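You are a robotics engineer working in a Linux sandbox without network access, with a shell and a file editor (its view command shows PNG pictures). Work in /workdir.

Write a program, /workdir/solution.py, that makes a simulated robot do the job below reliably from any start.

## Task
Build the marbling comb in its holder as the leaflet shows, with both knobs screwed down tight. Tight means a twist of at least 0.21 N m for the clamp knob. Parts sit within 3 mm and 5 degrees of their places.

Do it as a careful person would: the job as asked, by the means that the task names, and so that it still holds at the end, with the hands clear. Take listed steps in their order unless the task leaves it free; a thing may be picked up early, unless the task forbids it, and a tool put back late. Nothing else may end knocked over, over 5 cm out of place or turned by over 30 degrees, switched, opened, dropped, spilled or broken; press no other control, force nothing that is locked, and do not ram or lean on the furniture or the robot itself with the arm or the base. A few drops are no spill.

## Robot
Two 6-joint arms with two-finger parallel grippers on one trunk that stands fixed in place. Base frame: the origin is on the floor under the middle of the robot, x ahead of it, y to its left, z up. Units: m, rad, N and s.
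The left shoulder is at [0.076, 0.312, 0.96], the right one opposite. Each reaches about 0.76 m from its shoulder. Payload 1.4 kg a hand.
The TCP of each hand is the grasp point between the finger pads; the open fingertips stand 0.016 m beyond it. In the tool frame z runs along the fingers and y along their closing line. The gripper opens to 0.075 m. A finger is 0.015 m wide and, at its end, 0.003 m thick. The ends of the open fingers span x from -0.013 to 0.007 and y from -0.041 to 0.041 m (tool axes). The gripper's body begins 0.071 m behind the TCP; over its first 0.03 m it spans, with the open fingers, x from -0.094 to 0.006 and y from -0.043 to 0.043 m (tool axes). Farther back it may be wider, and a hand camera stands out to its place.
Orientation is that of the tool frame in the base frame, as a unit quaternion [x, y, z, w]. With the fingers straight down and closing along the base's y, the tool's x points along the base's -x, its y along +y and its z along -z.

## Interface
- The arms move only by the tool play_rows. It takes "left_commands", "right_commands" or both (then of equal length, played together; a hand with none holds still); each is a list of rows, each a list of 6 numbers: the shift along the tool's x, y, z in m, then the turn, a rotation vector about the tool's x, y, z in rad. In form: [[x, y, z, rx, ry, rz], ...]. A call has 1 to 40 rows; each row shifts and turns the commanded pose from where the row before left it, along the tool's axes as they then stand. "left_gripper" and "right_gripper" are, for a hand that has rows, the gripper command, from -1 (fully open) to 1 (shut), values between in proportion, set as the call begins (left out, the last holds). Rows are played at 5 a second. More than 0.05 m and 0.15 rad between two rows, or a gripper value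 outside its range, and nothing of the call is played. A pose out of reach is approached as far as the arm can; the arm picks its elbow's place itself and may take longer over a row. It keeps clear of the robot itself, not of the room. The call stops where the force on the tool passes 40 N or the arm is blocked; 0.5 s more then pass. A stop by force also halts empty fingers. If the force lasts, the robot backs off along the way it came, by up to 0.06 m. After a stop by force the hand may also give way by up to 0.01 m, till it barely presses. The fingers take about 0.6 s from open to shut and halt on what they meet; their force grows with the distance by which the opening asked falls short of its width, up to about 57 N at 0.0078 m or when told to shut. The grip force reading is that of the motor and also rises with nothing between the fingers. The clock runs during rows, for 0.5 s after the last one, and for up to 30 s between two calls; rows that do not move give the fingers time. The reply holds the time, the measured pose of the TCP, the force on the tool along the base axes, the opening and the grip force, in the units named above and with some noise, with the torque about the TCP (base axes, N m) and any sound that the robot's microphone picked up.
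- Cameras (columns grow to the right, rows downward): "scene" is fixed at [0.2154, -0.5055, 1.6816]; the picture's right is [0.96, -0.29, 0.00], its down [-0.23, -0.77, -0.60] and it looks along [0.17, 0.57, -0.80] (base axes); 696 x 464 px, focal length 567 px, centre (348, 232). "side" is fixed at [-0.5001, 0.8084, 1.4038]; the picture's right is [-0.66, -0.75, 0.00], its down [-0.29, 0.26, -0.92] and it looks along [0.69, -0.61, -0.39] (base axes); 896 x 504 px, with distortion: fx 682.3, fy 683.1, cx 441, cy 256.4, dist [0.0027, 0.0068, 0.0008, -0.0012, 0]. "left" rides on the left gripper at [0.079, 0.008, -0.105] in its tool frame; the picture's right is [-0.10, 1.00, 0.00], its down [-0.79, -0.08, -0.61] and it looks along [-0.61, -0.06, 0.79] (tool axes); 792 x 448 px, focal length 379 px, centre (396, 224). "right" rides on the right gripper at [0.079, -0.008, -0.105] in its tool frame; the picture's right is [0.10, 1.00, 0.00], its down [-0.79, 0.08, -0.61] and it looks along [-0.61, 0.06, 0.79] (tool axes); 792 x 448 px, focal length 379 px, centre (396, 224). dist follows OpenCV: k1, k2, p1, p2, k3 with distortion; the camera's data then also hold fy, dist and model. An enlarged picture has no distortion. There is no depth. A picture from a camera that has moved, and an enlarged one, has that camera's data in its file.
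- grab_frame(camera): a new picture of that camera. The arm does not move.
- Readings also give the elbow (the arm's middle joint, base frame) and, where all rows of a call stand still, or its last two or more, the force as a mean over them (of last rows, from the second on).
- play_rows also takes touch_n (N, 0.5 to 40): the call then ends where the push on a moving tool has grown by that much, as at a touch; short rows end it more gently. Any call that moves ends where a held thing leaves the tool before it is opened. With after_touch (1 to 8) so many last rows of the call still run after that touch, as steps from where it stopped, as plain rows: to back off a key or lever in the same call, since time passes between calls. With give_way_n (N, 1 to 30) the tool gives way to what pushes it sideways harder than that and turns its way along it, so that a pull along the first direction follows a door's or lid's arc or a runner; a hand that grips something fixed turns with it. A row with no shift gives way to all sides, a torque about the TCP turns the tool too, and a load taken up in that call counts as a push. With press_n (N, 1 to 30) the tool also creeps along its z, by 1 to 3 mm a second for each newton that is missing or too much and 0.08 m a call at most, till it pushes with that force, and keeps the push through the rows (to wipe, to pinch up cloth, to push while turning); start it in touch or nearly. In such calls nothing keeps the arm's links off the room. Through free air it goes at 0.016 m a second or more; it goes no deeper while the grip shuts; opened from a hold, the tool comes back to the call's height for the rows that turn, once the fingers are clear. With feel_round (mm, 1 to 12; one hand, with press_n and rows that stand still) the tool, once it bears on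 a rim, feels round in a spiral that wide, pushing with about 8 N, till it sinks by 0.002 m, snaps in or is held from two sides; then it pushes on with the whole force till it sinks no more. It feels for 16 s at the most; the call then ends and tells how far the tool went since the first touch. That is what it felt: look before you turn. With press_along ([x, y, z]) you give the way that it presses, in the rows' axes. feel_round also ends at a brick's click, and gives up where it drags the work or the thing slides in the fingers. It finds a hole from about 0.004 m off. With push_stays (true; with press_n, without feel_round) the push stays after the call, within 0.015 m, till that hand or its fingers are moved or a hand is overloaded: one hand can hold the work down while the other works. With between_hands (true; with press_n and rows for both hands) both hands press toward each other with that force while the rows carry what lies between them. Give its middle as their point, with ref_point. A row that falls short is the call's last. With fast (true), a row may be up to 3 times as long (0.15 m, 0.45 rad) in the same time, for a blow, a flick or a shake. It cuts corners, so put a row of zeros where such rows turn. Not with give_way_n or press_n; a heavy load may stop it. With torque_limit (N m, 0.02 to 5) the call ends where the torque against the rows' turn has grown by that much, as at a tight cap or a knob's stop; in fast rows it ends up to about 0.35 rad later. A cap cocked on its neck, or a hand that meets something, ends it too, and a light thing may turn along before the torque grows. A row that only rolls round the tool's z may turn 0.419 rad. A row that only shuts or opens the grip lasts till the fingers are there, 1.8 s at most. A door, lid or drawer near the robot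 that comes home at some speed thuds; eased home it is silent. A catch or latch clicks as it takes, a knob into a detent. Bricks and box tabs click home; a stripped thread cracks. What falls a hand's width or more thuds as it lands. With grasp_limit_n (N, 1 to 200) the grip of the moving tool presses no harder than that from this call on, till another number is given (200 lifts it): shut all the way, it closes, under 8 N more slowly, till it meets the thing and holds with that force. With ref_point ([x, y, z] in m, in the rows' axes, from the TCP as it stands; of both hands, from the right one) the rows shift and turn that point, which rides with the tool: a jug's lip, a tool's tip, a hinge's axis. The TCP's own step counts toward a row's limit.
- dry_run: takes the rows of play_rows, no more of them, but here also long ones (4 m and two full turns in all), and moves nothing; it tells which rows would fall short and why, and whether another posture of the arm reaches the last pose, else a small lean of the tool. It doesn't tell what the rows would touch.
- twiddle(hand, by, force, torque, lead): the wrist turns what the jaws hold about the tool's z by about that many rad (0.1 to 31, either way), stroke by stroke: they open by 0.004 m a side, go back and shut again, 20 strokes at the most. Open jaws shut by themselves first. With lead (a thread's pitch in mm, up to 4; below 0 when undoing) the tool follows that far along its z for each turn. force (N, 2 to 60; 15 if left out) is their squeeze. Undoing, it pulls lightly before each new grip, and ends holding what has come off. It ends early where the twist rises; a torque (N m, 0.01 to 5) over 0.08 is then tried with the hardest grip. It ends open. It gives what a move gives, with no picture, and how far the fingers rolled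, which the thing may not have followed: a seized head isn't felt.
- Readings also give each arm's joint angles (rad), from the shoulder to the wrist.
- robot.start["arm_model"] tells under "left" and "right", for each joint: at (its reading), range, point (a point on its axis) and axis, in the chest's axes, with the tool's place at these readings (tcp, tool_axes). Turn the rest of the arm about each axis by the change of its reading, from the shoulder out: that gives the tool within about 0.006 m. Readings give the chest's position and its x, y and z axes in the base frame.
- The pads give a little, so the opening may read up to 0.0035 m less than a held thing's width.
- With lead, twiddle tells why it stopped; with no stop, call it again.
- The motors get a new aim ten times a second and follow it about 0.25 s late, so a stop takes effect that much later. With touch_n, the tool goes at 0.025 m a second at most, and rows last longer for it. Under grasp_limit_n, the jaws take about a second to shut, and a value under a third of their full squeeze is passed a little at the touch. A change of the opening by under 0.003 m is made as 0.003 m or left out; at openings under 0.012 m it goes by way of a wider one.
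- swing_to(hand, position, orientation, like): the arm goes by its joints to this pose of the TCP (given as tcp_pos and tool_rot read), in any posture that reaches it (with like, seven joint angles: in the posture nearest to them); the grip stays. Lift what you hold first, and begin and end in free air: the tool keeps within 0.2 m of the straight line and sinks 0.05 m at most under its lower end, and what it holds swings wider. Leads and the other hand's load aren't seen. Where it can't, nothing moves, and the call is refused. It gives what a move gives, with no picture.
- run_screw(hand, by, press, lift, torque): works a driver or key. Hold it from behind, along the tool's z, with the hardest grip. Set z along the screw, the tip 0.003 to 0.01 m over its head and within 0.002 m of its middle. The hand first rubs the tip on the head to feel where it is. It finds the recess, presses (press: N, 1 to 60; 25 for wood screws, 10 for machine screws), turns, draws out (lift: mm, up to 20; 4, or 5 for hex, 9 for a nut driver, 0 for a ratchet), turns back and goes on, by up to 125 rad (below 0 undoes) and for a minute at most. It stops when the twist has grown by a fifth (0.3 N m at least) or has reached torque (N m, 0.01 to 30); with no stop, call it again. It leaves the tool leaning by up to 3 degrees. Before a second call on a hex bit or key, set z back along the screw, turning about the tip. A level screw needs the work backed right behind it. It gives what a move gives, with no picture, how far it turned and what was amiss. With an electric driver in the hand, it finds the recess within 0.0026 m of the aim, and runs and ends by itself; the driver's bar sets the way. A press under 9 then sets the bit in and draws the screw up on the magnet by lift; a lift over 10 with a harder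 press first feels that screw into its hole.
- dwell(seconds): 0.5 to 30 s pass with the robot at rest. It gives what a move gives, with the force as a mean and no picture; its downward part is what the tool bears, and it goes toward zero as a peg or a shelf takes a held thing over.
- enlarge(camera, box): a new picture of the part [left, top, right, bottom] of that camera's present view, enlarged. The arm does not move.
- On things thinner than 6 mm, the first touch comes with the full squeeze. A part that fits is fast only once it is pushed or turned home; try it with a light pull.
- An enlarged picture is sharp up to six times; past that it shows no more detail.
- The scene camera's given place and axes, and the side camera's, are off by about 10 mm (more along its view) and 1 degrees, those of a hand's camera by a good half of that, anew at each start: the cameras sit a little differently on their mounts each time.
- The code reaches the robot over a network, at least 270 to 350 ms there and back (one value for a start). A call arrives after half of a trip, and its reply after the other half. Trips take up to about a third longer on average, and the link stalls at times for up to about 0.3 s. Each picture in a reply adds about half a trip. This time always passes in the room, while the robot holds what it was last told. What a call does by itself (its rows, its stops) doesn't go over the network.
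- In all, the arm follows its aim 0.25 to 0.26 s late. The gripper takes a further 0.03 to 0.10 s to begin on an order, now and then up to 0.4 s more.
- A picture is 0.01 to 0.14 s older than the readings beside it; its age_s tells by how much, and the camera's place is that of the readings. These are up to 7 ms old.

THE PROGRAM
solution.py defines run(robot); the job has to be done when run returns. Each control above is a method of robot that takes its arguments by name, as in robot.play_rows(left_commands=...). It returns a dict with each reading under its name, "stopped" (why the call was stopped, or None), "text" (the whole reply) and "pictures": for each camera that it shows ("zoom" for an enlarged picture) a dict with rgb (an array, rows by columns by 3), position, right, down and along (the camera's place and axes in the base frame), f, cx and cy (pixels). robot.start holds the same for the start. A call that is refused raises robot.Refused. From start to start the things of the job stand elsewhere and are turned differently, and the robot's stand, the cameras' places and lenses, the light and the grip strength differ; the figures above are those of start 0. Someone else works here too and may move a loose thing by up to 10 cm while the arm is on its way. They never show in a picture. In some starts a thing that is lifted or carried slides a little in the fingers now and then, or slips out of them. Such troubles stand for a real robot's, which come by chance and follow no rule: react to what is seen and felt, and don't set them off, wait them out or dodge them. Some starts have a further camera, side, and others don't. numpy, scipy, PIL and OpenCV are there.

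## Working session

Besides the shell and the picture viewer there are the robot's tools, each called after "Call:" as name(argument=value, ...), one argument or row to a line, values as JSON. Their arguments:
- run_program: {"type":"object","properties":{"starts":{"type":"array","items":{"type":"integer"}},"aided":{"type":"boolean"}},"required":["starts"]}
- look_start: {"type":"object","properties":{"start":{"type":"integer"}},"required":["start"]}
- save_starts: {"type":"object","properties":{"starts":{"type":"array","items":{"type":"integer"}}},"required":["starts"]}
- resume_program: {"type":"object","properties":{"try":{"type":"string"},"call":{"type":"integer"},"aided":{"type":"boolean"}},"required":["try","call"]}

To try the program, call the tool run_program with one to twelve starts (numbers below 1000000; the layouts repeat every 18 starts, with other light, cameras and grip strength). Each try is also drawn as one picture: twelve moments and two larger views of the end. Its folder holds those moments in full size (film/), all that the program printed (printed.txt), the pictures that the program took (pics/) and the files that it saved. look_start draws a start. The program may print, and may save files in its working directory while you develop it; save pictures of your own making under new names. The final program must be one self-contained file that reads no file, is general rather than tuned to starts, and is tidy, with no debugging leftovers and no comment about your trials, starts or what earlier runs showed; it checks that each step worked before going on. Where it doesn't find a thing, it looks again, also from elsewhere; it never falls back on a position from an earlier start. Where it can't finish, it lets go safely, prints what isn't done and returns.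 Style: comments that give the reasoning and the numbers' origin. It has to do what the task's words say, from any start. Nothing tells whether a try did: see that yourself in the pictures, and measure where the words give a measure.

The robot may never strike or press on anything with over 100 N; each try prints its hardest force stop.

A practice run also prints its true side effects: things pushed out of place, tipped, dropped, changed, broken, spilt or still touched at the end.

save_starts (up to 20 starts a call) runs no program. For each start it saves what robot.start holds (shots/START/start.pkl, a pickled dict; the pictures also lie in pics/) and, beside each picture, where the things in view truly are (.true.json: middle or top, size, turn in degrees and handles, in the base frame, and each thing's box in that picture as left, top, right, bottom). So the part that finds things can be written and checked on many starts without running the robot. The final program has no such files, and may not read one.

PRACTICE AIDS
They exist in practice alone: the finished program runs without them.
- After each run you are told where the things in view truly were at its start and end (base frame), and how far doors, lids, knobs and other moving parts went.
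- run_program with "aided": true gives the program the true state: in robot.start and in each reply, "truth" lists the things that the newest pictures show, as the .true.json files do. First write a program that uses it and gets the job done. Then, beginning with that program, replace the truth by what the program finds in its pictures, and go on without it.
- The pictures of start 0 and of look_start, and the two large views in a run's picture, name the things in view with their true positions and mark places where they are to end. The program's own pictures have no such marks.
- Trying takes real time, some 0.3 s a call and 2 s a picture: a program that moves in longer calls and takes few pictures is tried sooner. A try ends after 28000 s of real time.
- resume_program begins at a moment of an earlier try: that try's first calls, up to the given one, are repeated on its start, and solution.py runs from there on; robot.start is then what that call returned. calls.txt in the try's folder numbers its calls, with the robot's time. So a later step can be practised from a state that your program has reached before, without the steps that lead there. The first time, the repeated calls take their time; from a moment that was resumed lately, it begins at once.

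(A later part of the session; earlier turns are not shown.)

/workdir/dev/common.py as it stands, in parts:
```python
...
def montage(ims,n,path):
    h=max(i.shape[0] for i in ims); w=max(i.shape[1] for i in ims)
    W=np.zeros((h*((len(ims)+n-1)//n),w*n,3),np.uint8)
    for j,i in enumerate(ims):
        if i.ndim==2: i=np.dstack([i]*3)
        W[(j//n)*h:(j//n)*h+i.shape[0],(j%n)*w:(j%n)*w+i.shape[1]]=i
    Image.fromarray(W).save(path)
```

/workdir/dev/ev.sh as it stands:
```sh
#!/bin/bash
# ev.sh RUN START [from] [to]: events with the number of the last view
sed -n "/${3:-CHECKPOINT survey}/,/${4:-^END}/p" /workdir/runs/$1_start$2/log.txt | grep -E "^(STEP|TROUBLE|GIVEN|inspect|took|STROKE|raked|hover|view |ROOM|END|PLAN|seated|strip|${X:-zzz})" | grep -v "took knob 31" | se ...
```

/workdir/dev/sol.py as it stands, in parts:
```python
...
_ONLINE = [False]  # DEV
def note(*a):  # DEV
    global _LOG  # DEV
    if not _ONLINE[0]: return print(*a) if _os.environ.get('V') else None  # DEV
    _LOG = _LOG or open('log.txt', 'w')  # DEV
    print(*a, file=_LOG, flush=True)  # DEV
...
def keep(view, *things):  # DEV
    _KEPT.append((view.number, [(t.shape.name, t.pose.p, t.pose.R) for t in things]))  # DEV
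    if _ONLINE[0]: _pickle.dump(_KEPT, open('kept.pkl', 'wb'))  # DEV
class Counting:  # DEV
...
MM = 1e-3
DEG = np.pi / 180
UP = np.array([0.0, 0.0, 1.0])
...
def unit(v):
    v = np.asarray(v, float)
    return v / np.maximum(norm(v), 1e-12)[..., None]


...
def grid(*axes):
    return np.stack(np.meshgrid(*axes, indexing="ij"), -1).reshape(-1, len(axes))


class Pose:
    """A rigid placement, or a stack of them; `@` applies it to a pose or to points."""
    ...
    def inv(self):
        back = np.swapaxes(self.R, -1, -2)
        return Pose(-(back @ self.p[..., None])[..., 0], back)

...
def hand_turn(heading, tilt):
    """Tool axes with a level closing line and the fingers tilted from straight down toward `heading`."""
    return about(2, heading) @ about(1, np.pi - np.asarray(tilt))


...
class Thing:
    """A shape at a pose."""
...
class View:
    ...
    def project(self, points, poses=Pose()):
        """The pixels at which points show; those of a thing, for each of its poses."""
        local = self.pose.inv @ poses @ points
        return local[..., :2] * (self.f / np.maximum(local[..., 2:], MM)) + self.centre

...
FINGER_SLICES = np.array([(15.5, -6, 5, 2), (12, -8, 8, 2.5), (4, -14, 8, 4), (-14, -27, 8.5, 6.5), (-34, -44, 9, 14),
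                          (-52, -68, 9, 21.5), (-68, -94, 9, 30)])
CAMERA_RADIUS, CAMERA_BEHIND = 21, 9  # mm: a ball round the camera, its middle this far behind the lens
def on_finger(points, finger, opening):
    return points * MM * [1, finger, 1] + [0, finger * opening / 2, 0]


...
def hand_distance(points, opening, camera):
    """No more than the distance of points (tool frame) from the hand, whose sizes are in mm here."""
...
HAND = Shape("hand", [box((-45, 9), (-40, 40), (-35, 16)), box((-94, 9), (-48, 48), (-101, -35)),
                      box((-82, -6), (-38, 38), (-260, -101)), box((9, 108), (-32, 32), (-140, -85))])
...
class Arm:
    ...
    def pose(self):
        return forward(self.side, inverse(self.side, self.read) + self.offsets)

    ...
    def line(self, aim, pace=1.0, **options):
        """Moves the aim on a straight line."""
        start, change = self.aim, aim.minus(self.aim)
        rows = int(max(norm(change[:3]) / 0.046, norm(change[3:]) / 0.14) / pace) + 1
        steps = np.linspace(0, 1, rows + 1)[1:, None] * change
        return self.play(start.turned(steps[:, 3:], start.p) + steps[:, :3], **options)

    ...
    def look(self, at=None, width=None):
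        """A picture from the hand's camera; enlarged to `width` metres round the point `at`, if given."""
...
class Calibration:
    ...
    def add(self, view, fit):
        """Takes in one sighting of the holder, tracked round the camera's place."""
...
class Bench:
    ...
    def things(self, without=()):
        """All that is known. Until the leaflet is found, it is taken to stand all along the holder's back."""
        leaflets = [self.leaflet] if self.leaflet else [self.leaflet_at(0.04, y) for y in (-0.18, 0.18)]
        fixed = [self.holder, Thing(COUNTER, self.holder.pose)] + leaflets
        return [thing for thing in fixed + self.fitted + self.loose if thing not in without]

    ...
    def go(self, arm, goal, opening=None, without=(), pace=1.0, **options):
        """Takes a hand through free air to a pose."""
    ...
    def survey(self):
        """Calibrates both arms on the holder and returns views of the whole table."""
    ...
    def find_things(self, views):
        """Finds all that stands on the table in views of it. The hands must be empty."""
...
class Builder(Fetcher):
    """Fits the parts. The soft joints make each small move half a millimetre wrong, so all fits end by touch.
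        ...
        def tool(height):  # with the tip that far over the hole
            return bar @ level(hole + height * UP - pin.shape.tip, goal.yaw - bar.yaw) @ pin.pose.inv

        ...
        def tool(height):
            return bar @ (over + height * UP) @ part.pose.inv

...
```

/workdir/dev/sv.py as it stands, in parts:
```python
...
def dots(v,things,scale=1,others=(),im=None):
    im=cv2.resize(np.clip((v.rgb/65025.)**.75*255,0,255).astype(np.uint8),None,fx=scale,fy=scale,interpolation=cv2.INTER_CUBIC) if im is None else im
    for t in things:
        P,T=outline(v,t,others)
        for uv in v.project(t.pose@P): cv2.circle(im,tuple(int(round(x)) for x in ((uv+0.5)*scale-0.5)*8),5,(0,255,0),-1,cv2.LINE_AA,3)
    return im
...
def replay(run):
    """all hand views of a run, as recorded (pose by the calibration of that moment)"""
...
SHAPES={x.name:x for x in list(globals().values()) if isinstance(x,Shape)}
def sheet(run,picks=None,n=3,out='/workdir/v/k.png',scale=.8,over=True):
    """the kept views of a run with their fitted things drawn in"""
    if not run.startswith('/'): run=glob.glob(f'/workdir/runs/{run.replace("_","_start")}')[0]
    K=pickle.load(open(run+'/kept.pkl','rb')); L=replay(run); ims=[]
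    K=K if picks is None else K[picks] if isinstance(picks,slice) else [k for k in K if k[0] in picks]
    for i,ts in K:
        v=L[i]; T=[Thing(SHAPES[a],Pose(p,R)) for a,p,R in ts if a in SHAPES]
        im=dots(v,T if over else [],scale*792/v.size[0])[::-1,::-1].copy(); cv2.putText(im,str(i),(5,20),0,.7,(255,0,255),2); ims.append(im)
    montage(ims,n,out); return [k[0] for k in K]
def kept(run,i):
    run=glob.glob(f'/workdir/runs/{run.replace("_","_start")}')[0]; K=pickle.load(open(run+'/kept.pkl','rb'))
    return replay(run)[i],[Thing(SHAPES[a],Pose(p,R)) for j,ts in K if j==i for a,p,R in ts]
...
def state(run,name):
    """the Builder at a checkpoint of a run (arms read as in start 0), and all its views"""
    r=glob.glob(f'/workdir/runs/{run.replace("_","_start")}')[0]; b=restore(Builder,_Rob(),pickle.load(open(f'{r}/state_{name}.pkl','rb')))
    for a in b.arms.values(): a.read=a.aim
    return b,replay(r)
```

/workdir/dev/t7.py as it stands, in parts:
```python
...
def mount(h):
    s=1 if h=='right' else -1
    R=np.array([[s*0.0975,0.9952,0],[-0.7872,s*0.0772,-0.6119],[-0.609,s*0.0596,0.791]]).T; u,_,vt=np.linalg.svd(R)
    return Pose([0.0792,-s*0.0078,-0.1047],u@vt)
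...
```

```bash
cd /workdir; dev/ev.sh 021 58 "STEP 14" "STEP 15"; cat > dev/t45.py <<'EOF'
from sv import *
for run,st,i,F,T in (('021_58','done13',None,[-1.79,0.67,13.47],[-0.88,-1.2,-0.08]),('021_65','survey',21,[-6.18,2.13,10.88],[-1.03,0.44,-0.46]),('021_67','done14',109,[-1.3,0.45,17.23],[-1.61,0.66,-0.05])):
    b,L=state(run,st)
    if i is None: i=int(sys.argv[1])
    v=L[i]; arm=b.arms[v.side]; tool=v.pose@arm.mount.inv+(-0.02*UP)
    print(run,'tool',tool.p,'z',tool.R[:,2],'x',tool.R[:,0],'cam',(tool@arm.mount).p,'table',b.table)
    F,T=np.array(F),np.array(T); r0=np.cross(F,T)/(F@F)
    for s in (1,-1):
        for k in (0,.03,.06,.09): print('  contact line (tool mm)',s,(tool.R.T@(s*r0+k*unit(F))/MM).round(), (tool.p+s*r0+k*unit(F)).round(3))
    cam=arm.mount@(-CAMERA_BEHIND*MM*UP)
    for t in b.things():
        P=t.pose@t.shape.skin; d=hand_distance(tool.inv@P,v.opening,cam)
        if d.min()<0.03: print('  ',t.shape.name,round(d.min()/MM,1),(tool.inv@P[d.argmin()]/MM).round(),P[d.argmin()])
EOF
```

```text
: STEP 14 guide peg 133.7 40
28: inspect guide peg 0.92 278 0.58 [-2.5 2.3 2.4 -0.7 0. 2.6] at [-235. 106.4 9.3]
28: PLAN guide peg left 0.84 [-9.0631 -0. 4.2262] [ -0. -115. -0.] None
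29: hover 0.94 266 [ 0. -0. 0.6] [0.6 0.2 1.6]
29: TROUBLE something is in the way of the left hand insert:2030/fetch_for:1949/fetch:1911/take:1678/descend:1643
30: seated guide peg 0.2 48 0.0 [-0.2 0.3 8.7 0.3 1.2 -0. ]
40: strip cork strip [np.float64(0.51), np.float64(0.44), np.float64(0.4), np.float64(0.49)]
40: strip clamp bar [np.float64(0.57), np.float64(0.41), np.float64(0.35), np.float64(0.41)]
41: inspect guide peg 0.97 277 0.56 [-0.6 1.8 3.2 -1.2 0.2 5.7] at [-234.3 107.2 9.2]
41: PLAN guide peg left 0.82 [-9.2388 -0. 3.8268] [ -0. -112. -0.] None
42: hover 0.91 258 [-0.7 0.2 0.7] [-1.2 0.8 -1.3]
42: TROUBLE something is in the way of the left hand insert:2030/fetch_for:1949/fetch:1911/take:1678/descend:1643
43: seated guide peg 0.22 53 0.02 [ 0.1 -0.8 6.2 0.9 0.8 -0. ]
53: strip cork strip [np.float64(0.47), np.float64(0.44), np.float64(0.44), np.float64(0.49)]
53: strip clamp bar [np.float64(0.43), np.float64(0.38), np.float64(0.42), np.float64(0.21)]
54: inspect guide peg 0.97 235 0.6 [ 0.5 2.7 3.9 -1.6 -0.3 4.6] at [-234. 107.2 10. ]
54: PLAN guide peg left 0.81 [-9.2388 -0. 3.8268] [ -0. -112. -0.] None
55: hover 0.93 264 [-0.6 0.4 -0.1] [-0.7 0. -0.9]
55: took guide peg 16.0 14.7
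61: seated guide peg 0.97 109 0.17 [ 0.5 0. 0.1 0.1 0.1 -0. ]
61: STEP 15 cork strip 318.7 76
```

```bash
cd /workdir/dev; python t45.py 29; grep -n "COUNTER\|TABLE_" ../src/25_parts.py
```

```text
021_58 tool [0.3291 0.0368 0.7638] z [-0.1644  0.2178 -0.962 ] x [-0.5678  0.7766  0.2729] cam [0.2991 0.0832 0.8867] table 0.7406435985285251
  contact line (tool mm) 1 [-96.  32. -43.] [ 0.416 -0.028  0.779]
  contact line (tool mm) 1 [-84.  29. -70.] [ 0.412 -0.027  0.808]
  contact line (tool mm) 1 [-73.  27. -98.] [ 0.408 -0.025  0.838]
  contact line (tool mm) 1 [ -61.   25. -125.] [ 0.404 -0.024  0.868]
  contact line (tool mm) -1 [ 96. -32.  43.] [0.242 0.102 0.749]
  contact line (tool mm) -1 [107. -34.  15.] [0.238 0.103 0.779]
  contact line (tool mm) -1 [119. -37. -13.] [0.234 0.105 0.808]
  contact line (tool mm) -1 [130. -39. -40.] [0.23  0.106 0.838]
   rack 28.2 [-12.  47.   8.] [0.3724 0.0569 0.7526]
   clamp bar 11.0 [-63.  39. -38.] [0.4027 0.0023 0.7831]
   guide peg 4.5 [-0.  9. 16.] [0.3336 0.0449 0.7487]
021_65 tool [ 0.6213 -0.3913  0.7611] z [ 0.3873  0.5497 -0.7402] x [0.424  0.6067 0.6724] cam [ 0.611  -0.4008  0.8832] table 0.7393151642693254
  contact line (tool mm) 1 [-70.  21. -59.] [ 0.586 -0.478  0.758]
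  contact line (tool mm) 1 [-56.   6. -81.] [ 0.571 -0.473  0.784]
  contact line (tool mm) 1 [ -42.   -9. -103.] [ 0.556 -0.468  0.809]
  contact line (tool mm) 1 [ -28.  -24. -125.] [ 0.542 -0.463  0.835]
  contact line (tool mm) -1 [ 70. -21.  59.] [ 0.657 -0.304  0.764]
  contact line (tool mm) -1 [ 84. -36.  37.] [ 0.643 -0.299  0.79 ]
  contact line (tool mm) -1 [ 99. -50.  16.] [ 0.628 -0.294  0.816]
  contact line (tool mm) -1 [113. -65.  -6.] [ 0.613 -0.289  0.842]
   guide peg 1.6 [ -5. -11.  16.] [ 0.6162 -0.3788  0.7454]
021_67 tool [ 0.51   -0.2095  0.7654] z [ 0.0131  0.1684 -0.9856] x [0.1072 0.9798 0.1689] cam [ 0.5077 -0.1518  0.8791] table 0.7381302881800438
  contact line (tool mm) 1 [-95. -28. -16.] [ 0.472 -0.303  0.765]
  contact line (tool mm) 1 [-90. -30. -45.] [ 0.47  -0.302  0.795]
  contact line (tool mm) 1 [-84. -33. -74.] [ 0.467 -0.301  0.825]
  contact line (tool mm) 1 [ -79.  -35. -104.] [ 0.465 -0.3    0.855]
  contact line (tool mm) -1 [95. 28. 16.] [ 0.548 -0.116  0.766]
  contact line (tool mm) -1 [101.  25. -14.] [ 0.546 -0.116  0.796]
  contact line (tool mm) -1 [106.  23. -43.] [ 0.544 -0.115  0.826]
  contact line (tool mm) -1 [112.  20. -72.] [ 0.541 -0.114  0.856]
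   rack 7.5 [13. 27. 22.] [ 0.538  -0.1965  0.7461]
   cork strip 4.1 [ 6. 23. 18.] [ 0.5337 -0.2027  0.7486]
   clamp bar 20.4 [-40. -54.  -2.] [ 0.4519 -0.2433  0.7604]
   thick pin 14.5 [-86. -28. -52.] [ 0.4726 -0.299   0.8019]
   thin pin 28.7 [-123.  -34.  -57.] [ 0.462  -0.3356  0.8012]
   thin pin 12.6 [-105.   58.  -55.] [ 0.5552 -0.3283  0.8019]
34:TABLE_FRONT, TABLE_SIDE = -0.288, 0.52  # the table's edges in this frame
101:COUNTER = Shape("counter", [box((-600, -255), (520, 760), (-71, 105))])
102:COUNTER.skin = COUNTER.skin[np.unique((COUNTER.skin / (10 * MM)).round(), axis=0, return_index=True)[1]]
```

```bash
cd /workdir; cat dev/e20.py; cat build.py; cat src/25_parts.py; cat dev/ed.py
```

```text
FIRST[0], OVER[0], LIMIT[0] = 13, 1.1, 1400
"""build.py [extra.py] -> solution.py and dev/sol.py ; build.py final -> stripped"""
import sys, glob
files=sorted(glob.glob('/workdir/src/[0-9]*.py'))
args=sys.argv[1:]
text=''.join(open(f).read() for f in files)
open('/workdir/dev/sol.py','w').write(text)
if args==['final']:
    text=''.join(l for l in text.splitlines(True) if not l.rstrip().endswith('# DEV'))
elif args==['lib']: sys.exit()
else:
    import base64,pickle
    for a in args:
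        if a.endswith('.pkl'): text+=f'\nSTATE=_pickle.loads(__import__("base64").b64decode({base64.b64encode(open(a,"rb").read())!r}))\n'; print('resume at call',pickle.load(open(a,'rb'))['calls'])
        else: text+='\n'+open(a).read()
open('/workdir/solution.py','w').write(text)


# ---------------------------------------------------------------- the kit
# Sizes are in mm, from fitting each part's outline to calibrated pictures.

# Tints are log(red/green), log(green/blue) and log(green), each relative to the neutral surfaces;
# the second triple is how far shading and reflections move them.
COLOURS = {
    "pale wood": ((0.18, 0.33, -0.1), (0.05, 0.07, 0.35)),
    "wood": ((0.28, 0.38, -0.25), (0.08, 0.11, 0.4)),
    "dark wood": ((0.30, 0.22, -0.9), (0.09, 0.09, 0.4)),
    "neutral": ((0.0, 0.0, -0.1), (0.06, 0.07, 0.4)),
    "paper": ((0.01, 0.02, 0.4), (0.08, 0.1, 0.2)),
    "red": ((0.96, 0.02, -0.88), (0.24, 0.13, 0.7)),
    "blue": ((-0.47, -0.39, -0.45), (0.18, 0.12, 0.5)),
    "yellow": ((0.11, 1.05, -0.05), (0.09, 0.33, 0.5)),
    "black": ((0.0, -0.02, -1.2), (0.1, 0.12, 0.45)),
}


def ring(radius, z, count=12):
    return np.c_[polygon(radius, count), np.full(count, z)] * MM


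def board(half_x, half_y, z=0):
    """Patches of a wooden rectangle: wood just within its rim and none just beyond."""
    def rim(x, y):
        return np.r_[grid((-x, x), np.arange(-y, y, 12), [z]), grid(np.arange(-x, x, 4), (-y, y), [z])] * MM
    return [("wood", rim(half_x - 6, half_y - 6)), ("not wood", rim(half_x + 12, half_y + 12))]


# The pin bar's frame: origin in the middle of its top, x away from the robot, y along the bar.
BAR_HEIGHT = 71 * MM
TABLE_FRONT, TABLE_SIDE = -0.288, 0.52  # the table's edges in this frame
STUD_Y, STUD_HEIGHT = 128, 38.7
STUD_TOPS = grid([0], (-STUD_Y, STUD_Y), [STUD_HEIGHT]) * MM
THICK_HOLES = [(12.5, 34 * (k + 0.5), 0) for k in range(-3, 3)]
THIN_HOLES = [(-12.5, 34 * k, 0) for k in range(-3, 4)]
PEG_HOLES = [(0, 153 * s, 0) for s in (-1, 1)]
BAR = Shape("pin bar", [box((-25.1, 25.1), (-180.1, 180.1), (-12, 0))]
            + [Rod(2.9, (0, STUD_HEIGHT), (0, s * STUD_Y), rims=(False, False), step=2) for s in (-1, 1)]
            + [Hole(c, r) for holes, r in ((THICK_HOLES, 2.56), (THIN_HOLES, 1.64), (PEG_HOLES, 4.08)) for c in holes])
HOLDER = Shape("holder", BAR.solids + [box((-39.5, 39.5), (-199.6, 199.6), (-71, -64.8), 10)]
               + [box((-35.6, 35.6), (s * 166.7, s * 189.7), (-64.8, -2.4)) for s in (-1, 1)], [
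    ("pale wood", grid((-20, 0, 20), np.linspace(-172, 172, 12), [0]) * MM),
    ("dark wood", np.r_[grid([-33], np.linspace(-190, 190, 14), [-65]), grid([-35], (-178, 178), (-50, -30, -10)),
                        grid((-20, 0, 20), (-185, 185), [-2])] * MM),
    ("neutral", np.r_[grid([-50], np.linspace(-190, 190, 12), [-71]), grid((-30, 0, 30), (-210, 210), [-2])] * MM)])

HEAD = 11  # the height of a pin's or peg's head; their origin is in the middle of the head, the tip below it


def headed(name, colour, head, shaft, blunt, length, point=5):
    """A pin or peg from the radii of its head, shaft and very tip, its length and the length of its point."""
    top, tip = HEAD / 2, HEAD / 2 - length
    shape = Shape(name, [Rod(head, (-top, top - 0.8), step=0.6),
                         Rod((head, head - 0.8), (top - 0.8, top), rims=(False, True), step=0.6),
                         Rod(shaft, (tip + point, -top), rims=(False, False)),
                         Rod((blunt, shaft), (tip, tip + point), rims=(True, False), step=0.3)],
                  [(colour, np.r_[ring(head - 2.5, 3, 6), ring(head - 2.5, -3, 6)]),
                   ("not " + colour, np.r_[ring(head + 6, 0, 10), grid([0], [0], (-top - 9, top + 9)) * MM])])
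    shape.colour, shape.head, shape.tip = colour, head * MM, tip * MM * UP
    return shape


THICK = headed("thick pin", "red", 6, 2.48, 0.6, 61)
THIN = headed("thin pin", "blue", 6, 1.5, 0.6, 61)
PEG = headed("guide peg", "yellow", 8, 4, 0.9, 43)
PEG.patches += [("wood", grid([0], [0], np.linspace(-30, -14, 5)) * MM), ("not wood", grid([0], (-11, 11), (-28, -16)) * MM)]

# A knob's origin is in the middle of its octagonal grip, under which sits a round boss.
KNOB = Shape("knob", [Prism(polygon(14.78 * MM, 8), -6 * MM, 6 * MM, MM), Hole((0, 0, 6), 3.28),
                      Rod(8, (-12, -6), rims=(True, False))],
             [("black", np.r_[ring(11, 4), ring(6, 0, 6)]), ("not black", ring(27, 0))])
KNOB.tip = -12 * MM * UP

# The origin of the strips and of a pin block is in the middle of their top face. The clamp bar's edges are
# rounded, so that it looks a little smaller than the fingers find it.
CORK_THICKNESS, CLAMP_THICKNESS, HANDLE_WIDTH, HANDLE_HEIGHT, STRIP_END = 4, 12, 18, 28, 168
STRIP_HOLES = [Hole((0, s * STUD_Y, 0), 3.6) for s in (-1, 1)]
STRIP_PATCHES = board(22, STRIP_END) + [("not wood", np.array([hole.centre for hole in STRIP_HOLES])),
                                        ("wood", np.vstack([hole.centre + ring(6.5, 0, 6) for hole in STRIP_HOLES]))]
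CORK = Shape("cork strip", [box((-22, 22), (-STRIP_END, STRIP_END), (-CORK_THICKNESS, 0), 1.2)] + STRIP_HOLES, STRIP_PATCHES)
CLAMP = Shape("clamp bar", [box((-21.8, 21.8), (-167.7, 167.7), (-11.4, 0), 1.5), box((-8.4, 8.4), (-73.6, 73.6), (0, 27), 4)]
              + STRIP_HOLES, STRIP_PATCHES)
STRIP = Shape("strip", CORK.solids, STRIP_PATCHES[:2])  # either of them, seen from afar
THICKNESS = {CORK: CORK_THICKNESS * MM, CLAMP: CLAMP_THICKNESS * MM}
BLOCK = Shape("pin block", [box((-36, 36), (-76, 76), (-26, 0), 4)], board(36, 76))
RACK_HEIGHT = 12
RACK = Shape("rack", [box((-63.5, 63.5), (s * 95, s * 107), (0, RACK_HEIGHT), 3) for s in (-1, 1)]
             + [box((-8, 8), (-95, 95), (0, 3), 4)])

# The leaflet's frame lies in its face, x across it and z up along it; it leans back from its foot.
LEAFLET_LEAN = 30 * DEG
LEAFLET = Shape("leaflet", [box((0, 1.5), (-210, 210), (0, 330), 8)],
                [("paper", np.r_[grid([0], (-205, 205), np.arange(10, 320, 20)), grid([0], np.arange(-200, 201, 20), (4, 14))] * MM),
                 ("not paper", np.r_[grid([0], (-222, 222), np.arange(10, 320, 20)), grid([-9], np.arange(-200, 201, 20), [-8])] * MM)])
LEAFLET.skin = grid([0], np.linspace(-210, 210, 36), np.linspace(0, 330, 28)) * MM  # no fingertip comes near it

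# A counter 0.9 m high stands just off the table's near left corner; in the pin bar's frame, with 15 mm to spare.
COUNTER = Shape("counter", [box((-600, -255), (520, 760), (-71, 105))])
COUNTER.skin = COUNTER.skin[np.unique((COUNTER.skin / (10 * MM)).round(), axis=0, return_index=True)[1]]

KIT = {CORK: 1, CLAMP: 1, BLOCK: 2, THICK: 6, THIN: 7, PEG: 2, KNOB: 2}
def sub(f,a,b,n=1):
    f='/workdir/src/'+f; s=open(f).read(); assert s.count(a)>=1,(f,a); open(f,'w').write(s.replace(a,b) if n==0 else s.replace(a,b,n))
def between(f,a,b,new):
    f='/workdir/src/'+f; s=open(f).read(); i=s.index(a); j=s.index(b,i) if b else len(s); open(f,'w').write(s[:i]+new+s[j:])
```

```bash
cd /workdir; cat > dev/e22.py <<'EOF'
def run(robot):
    _ONLINE[0], robot = True, Counting(robot)
    b = Builder(robot)
    b.find_things(b.survey())
    L, R = b.arms['left'], b.arms['right']
    b.go(R, Pose([0.42, -0.10, 0.97], hand_turn(75 * DEG, 42 * DEG)), 0.0, hold=2)
    b.at_work.add(L)
    for heading, tilt, opening in ((0, 5, .026), (0, 5, .054), (-45, 5, .054), (-90, 5, .054), (-90, 5, .026), (-90, 5, 0.0), (-135, 0, .026), (45, 5, .026), (-90, 60, .026), (-90, 60, .054)):
        try:
            b.go(L, Pose([0.39, 0.04, 0.88], hand_turn(heading * DEG, tilt * DEG)), opening, hold=5)
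            v = R.look(L.pose @ np.array([-0.03, 0, -0.05]), 0.34)
            keep(v, Thing(HAND, L.pose)); note('OPEN', L.opening)
        except Trouble as t: note('TROUBLE', t)
EOF
python build.py dev/e22.py
```

```text
(no output)
```

Call:
run_program(
  starts=[4],
)

```text
start 4: the program ran to its end; ended at 135 s after 63 calls; force stops 0; side effects: none; picture: runs/022_start4/film.png
truly, at the start (base frame, m): thin pin middle [0.501, 0.266, 0.774], turned 96.0 degrees; thick pin middle [0.505, 0.227, 0.774], turned 96.0 degrees; thin pin middle [0.54, 0.271, 0.774], turned 96.0 degrees; guide peg middle [0.335, 0.051, 0.746], turned 38.0 degrees; thick pin middle [0.581, 0.276, 0.774], turned 96.0 degrees; thin pin middle [0.584, 0.235, 0.774], turned 96.0 degrees; thick pin middle [0.62, 0.279, 0.774], turned 96.0 degrees; thin pin middle [0.624, 0.239, 0.774], turned 96.0 degrees; thick pin middle [0.403, -0.316, 0.774], turned 97.0 degrees; thin pin middle [0.41, -0.355, 0.774], turned 97.0 degrees; guide peg middle [0.353, -0.226, 0.746], turned 105.0 degrees; thick pin middle [0.449, -0.351, 0.774], turned 97.0 degrees; thin pin middle [0.484, -0.305, 0.774], turned 97.0 degrees; thick pin middle [0.489, -0.346, 0.774], turned 97.0 degrees; thin pin middle [0.524, -0.3, 0.774], turned 97.0 degrees; cork strip middle [0.485, -0.042, 0.754], turned -91.0 degrees
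truly, at the end (base frame, m): thin pin middle [0.501, 0.266, 0.774], turned 96.0 degrees; thick pin middle [0.505, 0.227, 0.774], turned 96.0 degrees; thin pin middle [0.54, 0.271, 0.774], turned 96.0 degrees; guide peg middle [0.335, 0.051, 0.746], turned 38.0 degrees; thick pin middle [0.581, 0.276, 0.774], turned 96.0 degrees; thin pin middle [0.584, 0.235, 0.774], turned 96.0 degrees; thick pin middle [0.62, 0.279, 0.774], turned 96.0 degrees; thin pin middle [0.624, 0.239, 0.774], turned 96.0 degrees; thick pin middle [0.403, -0.316, 0.774], turned 97.0 degrees; thin pin middle [0.41, -0.355, 0.774], turned 97.0 degrees; guide peg middle [0.353, -0.226, 0.746], turned 105.0 degrees; thick pin middle [0.449, -0.351, 0.774], turned 97.0 degrees; thin pin middle [0.484, -0.305, 0.774], turned 97.0 degrees; thick pin middle [0.489, -0.346, 0.774], turned 97.0 degrees; thin pin middle [0.524, -0.3, 0.774], turned 97.0 degrees; cork strip middle [0.485, -0.042, 0.754], turned -91.0 degrees
```

```bash
cd /workdir/dev; grep -E "TROUBLE|OPEN" ../runs/022_start4/log.txt; cat > t46.py <<'EOF'
from sv import *
run='/workdir/runs/022_start4'; K=pickle.load(open(run+'/kept.pkl','rb')); L=replay(run)
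O=[float(l.split()[1]) for l in open(run+'/log.txt') if l.startswith('OPEN')]
ims=[]
for (i,ts),o in zip(K,O):
    v=L[i]; T=Pose(*ts[0][1:]); im=np.clip((v.rgb/255/255.)**0.6*290,0,255).astype(np.uint8).copy()
    def ln(a,b,c=(0,255,0)):
        p=v.project(T@np.array([a,b])); cv2.line(im,tuple(p[0].round().astype(int).tolist()),tuple(p[1].round().astype(int).tolist()),c,1,cv2.LINE_AA)
    for s in (-1,1):
        C=[on_finger(np.array([(far,0,z),(near,0,z),(near,t,z),(far,t,z)]),s,o) for z,far,near,t in FINGER_SLICES]
        for a,b in zip(C,C[1:]):
            for k in range(4): ln(a[k],b[k])
    B=grid((-94,9),(-45,45),(-68,-101))*MM
    for a,b in itertools.combinations(B,2):
        if (a!=b).sum()==1: ln(a,b,(255,255,0))
    ims.append(im[::-1,::-1].copy())
montage([ims[int(k)] for k in sys.argv[1:]],2,'/workdir/v/k.png'); print(len(ims),ims[0].shape)
EOF
python t46.py 0 1 3 4
```

```text
OPEN 0.0261
OPEN 0.0541
OPEN 0.0541
OPEN 0.0541
OPEN 0.0261
OPEN 0.0
OPEN 0.0261
OPEN 0.0261
OPEN 0.0261
OPEN 0.0541
10 (448, 792, 3)
```

View /workdir/v/k.png

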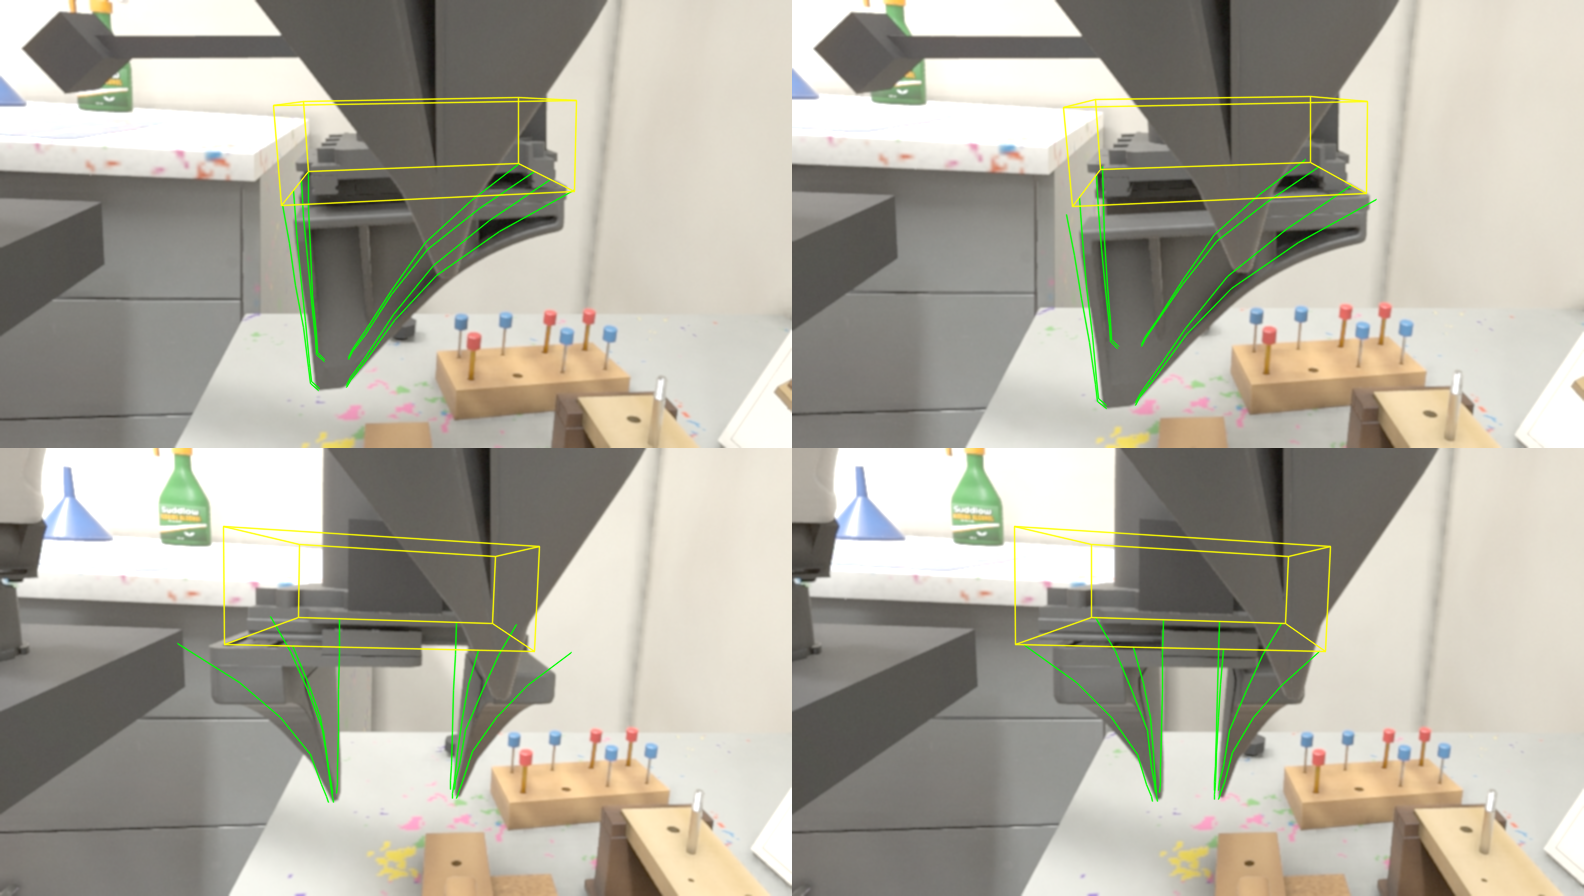

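```bash
cd /workdir; X="bar|in hand|on |off" dev/ev.sh 021 59 "STEP 16" "STEP 17" | cut -c1-110; X="bar|in hand|on |off" dev/ev.sh 021 59 "STEP 18" "ROOM" | cut -c1-110
```

```text
: STEP 16 clamp bar 357.2 77
49: inspect clamp bar 0.98 411 0.61 [ 1.1 -1.4 2.8 0.2 -1.7 -0.3] at [-258.7 -5.5 19.7]
49: PLAN clamp bar right 0.36 [ -0. -40. 19.3] [ 127. -127. -0.] None
50: hover 0.83 95 [4. 1.9 0.2] [-0.9 3.3 -2.5]
51: hover 0.82 94 [ 2.8 -0.8 -0.7] [-0.4 2.4 -2.6]
52: hover 0.69 78 [ 3.9 -0. -0.3] [ 0.6 2.3 -2.7]
52: took clamp bar 18.0 17.6
52: took clamp bar 40.0 39.8
54: in hand 0.78 159 [10.9 -8. 1.3 0.7 -1. 0.3]
54: bar 0.97 73 [ 1.6 -0.7 0.6] [0. 0. 0.]
56: in hand 0.77 188 [ 2.1 0.2 -1.1 0.3 -0. -0. ]
56: bar 0.77 47 [3.2 1.5 2.6] [0.1 0. 0. ]
56: off [[-1.6, -1.6, 0.5], [-1.0, -1.6, 1.3]]
58: in hand 0.94 226 [ 0.7 -1.8 -2.5 -0.8 -0.2 -0.9]
58: bar 0.88 68 [6.8 1.7 3.1] [0. 0.1 0. ]
58: off [[-8.7, -3.6, -1.1], [-4.2, -3.6, -5.5]]
60: in hand 0.96 192 [-0.6 -0.7 0.1 -0.1 0.1 -0.3]
60: bar 0.91 48 [-0.4 0.4 0.2] [-0.2 0. 0. ]
60: off [[-0.8, -0.5, 1.5], [0.2, -0.5, 3.2]]
62: in hand 0.95 216 [ 0.6 0.2 0.6 -0.1 -0.1 -0. ]
62: bar 0.92 58 [ 0.4 -0.1 -0.1] [ 0. 0. -0.1]
62: on 0 [[0.9, 1.0, -5.4], [-0.2, 1.0, -5.4]] [-1.7 0.7 0.7]
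64: bar 0.76 96 [-0.1 2.9 -0.2] [-0. 0.1 0.1]
64: seated clamp bar 0.49 105 0 [-0.2 -0. -2.4 -3.6 1.5 0. ]
64: TROUBLE a clamp bar does not seem to sit in its place lay:2151/confirm:2020
65: bar 0.62 89 [3.9 0.4 4. ] [0.2 0. 0.1]
65: seated clamp bar 0.53 176 0 [-0.3 0.8 -3.5 2.5 0.4 -0.1]
77: strip clamp bar [np.float64(0.31), np.float64(0.31), np.float64(0.29), np.float64(0.3)]
78: inspect clamp bar 0.3 71 0.45 [ 1.2 2.3 7.8 -9. 15.4 0.8] at [-106.1 193.2 19.8]
78: TROUBLE a clamp bar is not where it was lay:2140/fetch_strip:2130/fetch:1900/inspect:1628
79: bar 0.63 61 [ 4.8 -1.8 3.1] [ 0.1 -0. -0.2]
79: seated clamp bar 0.73 185 0 [ 0.3 -0.6 -10.7 0.2 -0.2 -0.1]
79: STEP 17 knob 545.0 106
: STEP 18 knob 853.0 117
91: inspect knob 0.92 230 0.86 [ 1.7 -0.2 1.5 0.3 -0.7 9.2] at [ -8.8 347.1 11.6]
91: PLAN knob left 0.9 [-5.4047 -0. 5.8982] [ -0. -138. -0.] None
92: hover 0.94 217 [-0.2 -2. -0.4] [-2.2 1.8 -2.2]
93: hover 0.94 217 [-0.2 -0. -0.1] [-0. -0.5 0.4]
93: took knob 29.6 29.1
94: in hand 0.89 154 [ 0.3 -0.1 -0. ] tip [-1. -0. 0.8]
94: bar 0.76 16 [1.9 0.1 3.4] [-0. -0. 0.]
95: in hand 0.89 154 [-0. -0. -0.] tip [ 0. -0. 0.]
95: bar 0.83 20 [ 2.2 -1.5 2.6] [-0.1 0. 0.1]
95: off [[-1.2, 1.1, -0.1]]
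96: in hand 0.91 158 [ 0. 0. -0.] tip [ 0. 0. -0.]
96: bar 0.53 23 [-0.1 0.1 0.9] [-0. 0.1 0. ]
96: off [[0.1, 0.6, 2.4]]
97: in hand 0.9 153 [-0. 0.1 -0. ] tip [-0.1 0. 0. ]
97: bar 0.62 24 [-1. -0.5 -0.5] [-0.1 0. 0. ]
97: on 0 [[4.3, -2.0, -2.2]] [-0.3 0.7 4.3]
98: in hand 0.9 151 [ 0. -0. -0.] tip [-0. -0. -0.]
98: bar 0.51 20 [-1.3 0.7 0. ] [ 0.1 -0.1 -0.1]
98: on 1 [[5.1, -2.0, -3.3]] [ 0.8 0. -0.6]
99: in hand 0.91 153 [-0. -0. -0.] tip [ 0. -0. -0.]
99: bar 0.44 18 [-1.4 -0. 0.2] [ 0.2 -0.1 -0.1]
99: on 2 [[4.9, -2.6, -2.8]] [ 0.4 -0.4 -0.5]
100: in hand 0.9 157 [ 0. 0. -0.] tip [ 0. 0. -0.]
100: bar 0.44 14 [-0.8 0.6 0.5] [-0. -0. 0.]
101: in hand 0.9 156 [-0. -0. -0.] tip [ 0. -0. -0.]
101: bar 0.57 26 [ 3.1 -0.5 -1.6] [ 0.1 -0. 0.1]
101: off [[0.2, 0.1, 2.6]]
102: in hand 0.87 151 [-0. 0.1 -0. ] tip [-0.1 0. 0. ]
102: bar 0.49 19 [-0.9 0.4 -0.7] [-0.1 0. -0. ]
102: on 0 [[3.0, -1.8, -2.4]] [-0.8 -0.5 2.5]
103: in hand 0.89 148 [ 0. -0. 0.] tip [-0. 0. 0.]
103: bar 0.45 17 [-0.8 -0.2 0.2] [-0.1 0. 0. ]
103: on 1 [[5.4, -3.0, -4.4]] [ 0.7 0.2 -0.8]
104: in hand 0.9 151 [-0. -0. -0.] tip [ 0. -0. -0.]
104: bar 0.46 18 [-2.5 -0.5 0.7] [-0.1 -0. 0. ]
104: on 2 [[5.0, -2.5, -4.4]] [-0.1 -0.4 -0.4]
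105: in hand 0.89 155 [ 0. 0. -0.] tip [ 0. 0. -0.]
105: bar 0.76 19 [-2. 3.1 -1.8] [ 0. 0. -0.]
106: in hand 0.91 158 [-0. -0. -0.] tip [-0. 0. 0.]
106: bar 0.5 15 [-1.1 0.7 -0.4] [-0. 0. 0.]
106: off [[0.3, -0.4, 2.6]]
107: in hand 0.9 152 [-0. 0. -0.] tip [-0. -0. -0.]
107: bar 0.42 18 [ 2.6 -1. -0.1] [-0.1 0. 0.1]
107: on 0 [[4.8, -2.1, -2.6]] [ 0.1 -0.1 4.8]
108: in hand 0.89 148 [-0. -0. -0.] tip [ 0. -0. -0.]
108: bar 0.38 15 [-1.6 1.1 0. ] [ 0.1 -0.1 -0.1]
108: on 1 [[4.9, -3.7, -6.7]] [ 0.1 -0.6 -0.5]
109: in hand 0.87 147 [-0. -0. -0.] tip [ 0. -0. -0.]
109: bar 0.4 16 [-1. 0.5 -0.7] [ 0.3 -0.2 -0.1]
109: on 2 [[4.2, -3.0, -6.0]] [-0.2 0.1 -0.1]
110: in hand 0.91 158 [ 0. 0. -0.] tip [-0. 0. 0.]
110: bar 0.42 16 [ 1.8 0.2 -0.4] [ 0.1 -0. 0. ]
111: in hand 0.91 158 [-0. -0. -0.] tip [-0. 0. 0.]
111: bar 0.58 26 [ 2.4 1.4 -1.3] [ 0.1 0.1 -0. ]
111: off [[0.6, 0.4, 2.2]]
112: in hand 0.89 149 [-0. 0. 0.] tip [ 0. -0. 0.]
112: bar 0.54 20 [-0.8 1.2 -0.4] [ 0.1 0. -0.1]
112: on 0 [[5.0, -2.4, -2.6]] [-1. 0.5 2.9]
113: in hand 0.89 150 [-0. -0. -0.] tip [-0. -0. 0.]
113: bar 0.33 13 [-0.2 -0.1 -0.2] [ 0.1 -0. -0.1]
113: on 1 [[5.6, -1.8, -6.1]] [ 0.2 -0.1 -0.7]
114: in hand 0.9 151 [0. 0. 0.] tip [ 0. 0. -0.]
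114: bar 0.44 17 [-1.1 0.7 -0. ] [ 0. -0. -0.1]
114: on 2 [[5.7, -2.7, -5.8]] [ 0. -0.7 -0.4]
115: in hand 0.91 159 [ 0. 0. -0.] tip [ 0. 0. -0.]
115: bar 0.45 15 [ 0.1 -0.3 -1.5] [ 0. -0.1 0.1]
116: in hand 0.91 159 [-0. -0. -0.] tip [-0. -0. 0.]
116: bar 0.55 27 [ 1.4 0.9 -0.9] [-0. 0.1 0.1]
116: off [[-1.3, 1.3, 1.5]]
117: in hand 0.91 158 [-0.1 -0. -0. ] tip [-0. -0. 0.]
117: bar 0.48 13 [-0.1 0.5 -0.5] [ 0.1 -0. 0. ]
117: off [[0.8, -0.6, 4.3]]
118: in hand 0.89 155 [0.1 0.1 0. ] tip [ 0.1 0. -0. ]
118: bar 0.47 14 [ 0.9 0.7 -1.1] [ 0.1 -0. 0. ]
118: off [[0.5, 0.1, 3.7]]
119: in hand 0.91 156 [ 0. 0. -0.] tip [-0. 0. 0.]
119: bar 0.45 17 [-1.6 0.9 -1.3] [ 0. -0. -0.1]
119: on 0 [[4.4, -1.1, -2.7]] [-2.9 2. 6.6]
120: in hand 0.9 150 [-0.1 -0. 0. ] tip [-0. -0. 0.]
120: bar 0.41 15 [-0.7 0.3 -2.2] [-0.1 0. 0. ]
120: on 1 [[4.8, -2.2, -6.5]] [-0.7 0.1 0.8]
121: in hand 0.9 152 [ 0. -0. -0.] tip [-0. 0. -0.]
121: bar 0.29 14 [-0.1 -3.4 3.4] [-0.1 0. 0.1]
121: on 2 [[4.8, -1.9, -6.2]] [ 1. 0.3 -0.2]
121: TROUBLE a knob does not go over its stud screw_on:2170/lower_over:2110
122: bar 0.75 3 [ 0.4 -0. 0.2] [-0. -0. 0.]
122: seated knob 0.27 63 0 [ 0.2 0.1 -0.7 1.3 0.4 20.1]
133: inspect knob 0.9 222 0.94 [-0.4 1.3 1.7 0.3 -0.8 23.5] at [-43.3 316.2 11. ]
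133: PLAN knob left 0.9 [-5.6569 -0. 5.6569] [ -0. -135. -0.] None
134: hover 0.92 215 [ 0.1 -1.8 0.7] [4.1 1.7 0.3]
135: hover 0.92 214 [ 0.2 -0.2 -0.2] [-1.9 0.6 0.2]
135: took knob 29.6 29.1
136: in hand 0.94 164 [ 0.3 -0.4 -0. ] tip [-0.7 -0. 0.5]
136: bar 0.96 26 [-0.5 0.6 0.4] [-0. 0. 0.]
137: in hand 0.94 163 [ 0. -0. 0.] tip [ 0. -0. -0.]
137: bar 0.87 34 [0.8 1.2 0.5] [ 0. 0. -0.]
137: off [[-0.2, -0.9, 1.5]]
138: in hand 0.9 157 [0. 0. 0.] tip [-0. 0. 0.]
138: bar 0.85 23 [-0.1 -0.2 -0.3] [-0. 0.1 0. ]
138: off [[0.5, -0.1, 4.4]]
139: in hand 0.9 157 [-0. 0. 0.] tip [ 0. -0. -0.]
139: bar 0.35 18 [1.8 0.7 1.8] [-0. -0. 0.]
139: on 0 [[0.2, -0.2, -6.6]] [-2.7 0.3 2.5]
139: ROOM left 55 -90 47
```

```bash
cd /workdir/dev; python -c "
from sv import *
K=pickle.load(open('/workdir/runs/021_start59/kept.pkl','rb'))
idx=[max(j for j,k in enumerate(K) if k[0]==i) for i in (50,55,56,63,64,65,79,94,95,96,136,139)]
import sv
L=replay('/workdir/runs/021_start59'); ims=[]
for j in idx:
    i,ts=K[j]; v=L[i]; T=[Thing(SHAPES[a],Pose(p,R)) for a,p,R in ts if a in SHAPES]
    im=dots(v,T,.62*792/v.size[0])[::-1,::-1].copy(); cv2.putText(im,str(i),(5,20),0,.7,(255,0,255),2); ims.append(im)
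montage(ims,3,'/workdir/v/k.png')"
```

```text
(no output)
```

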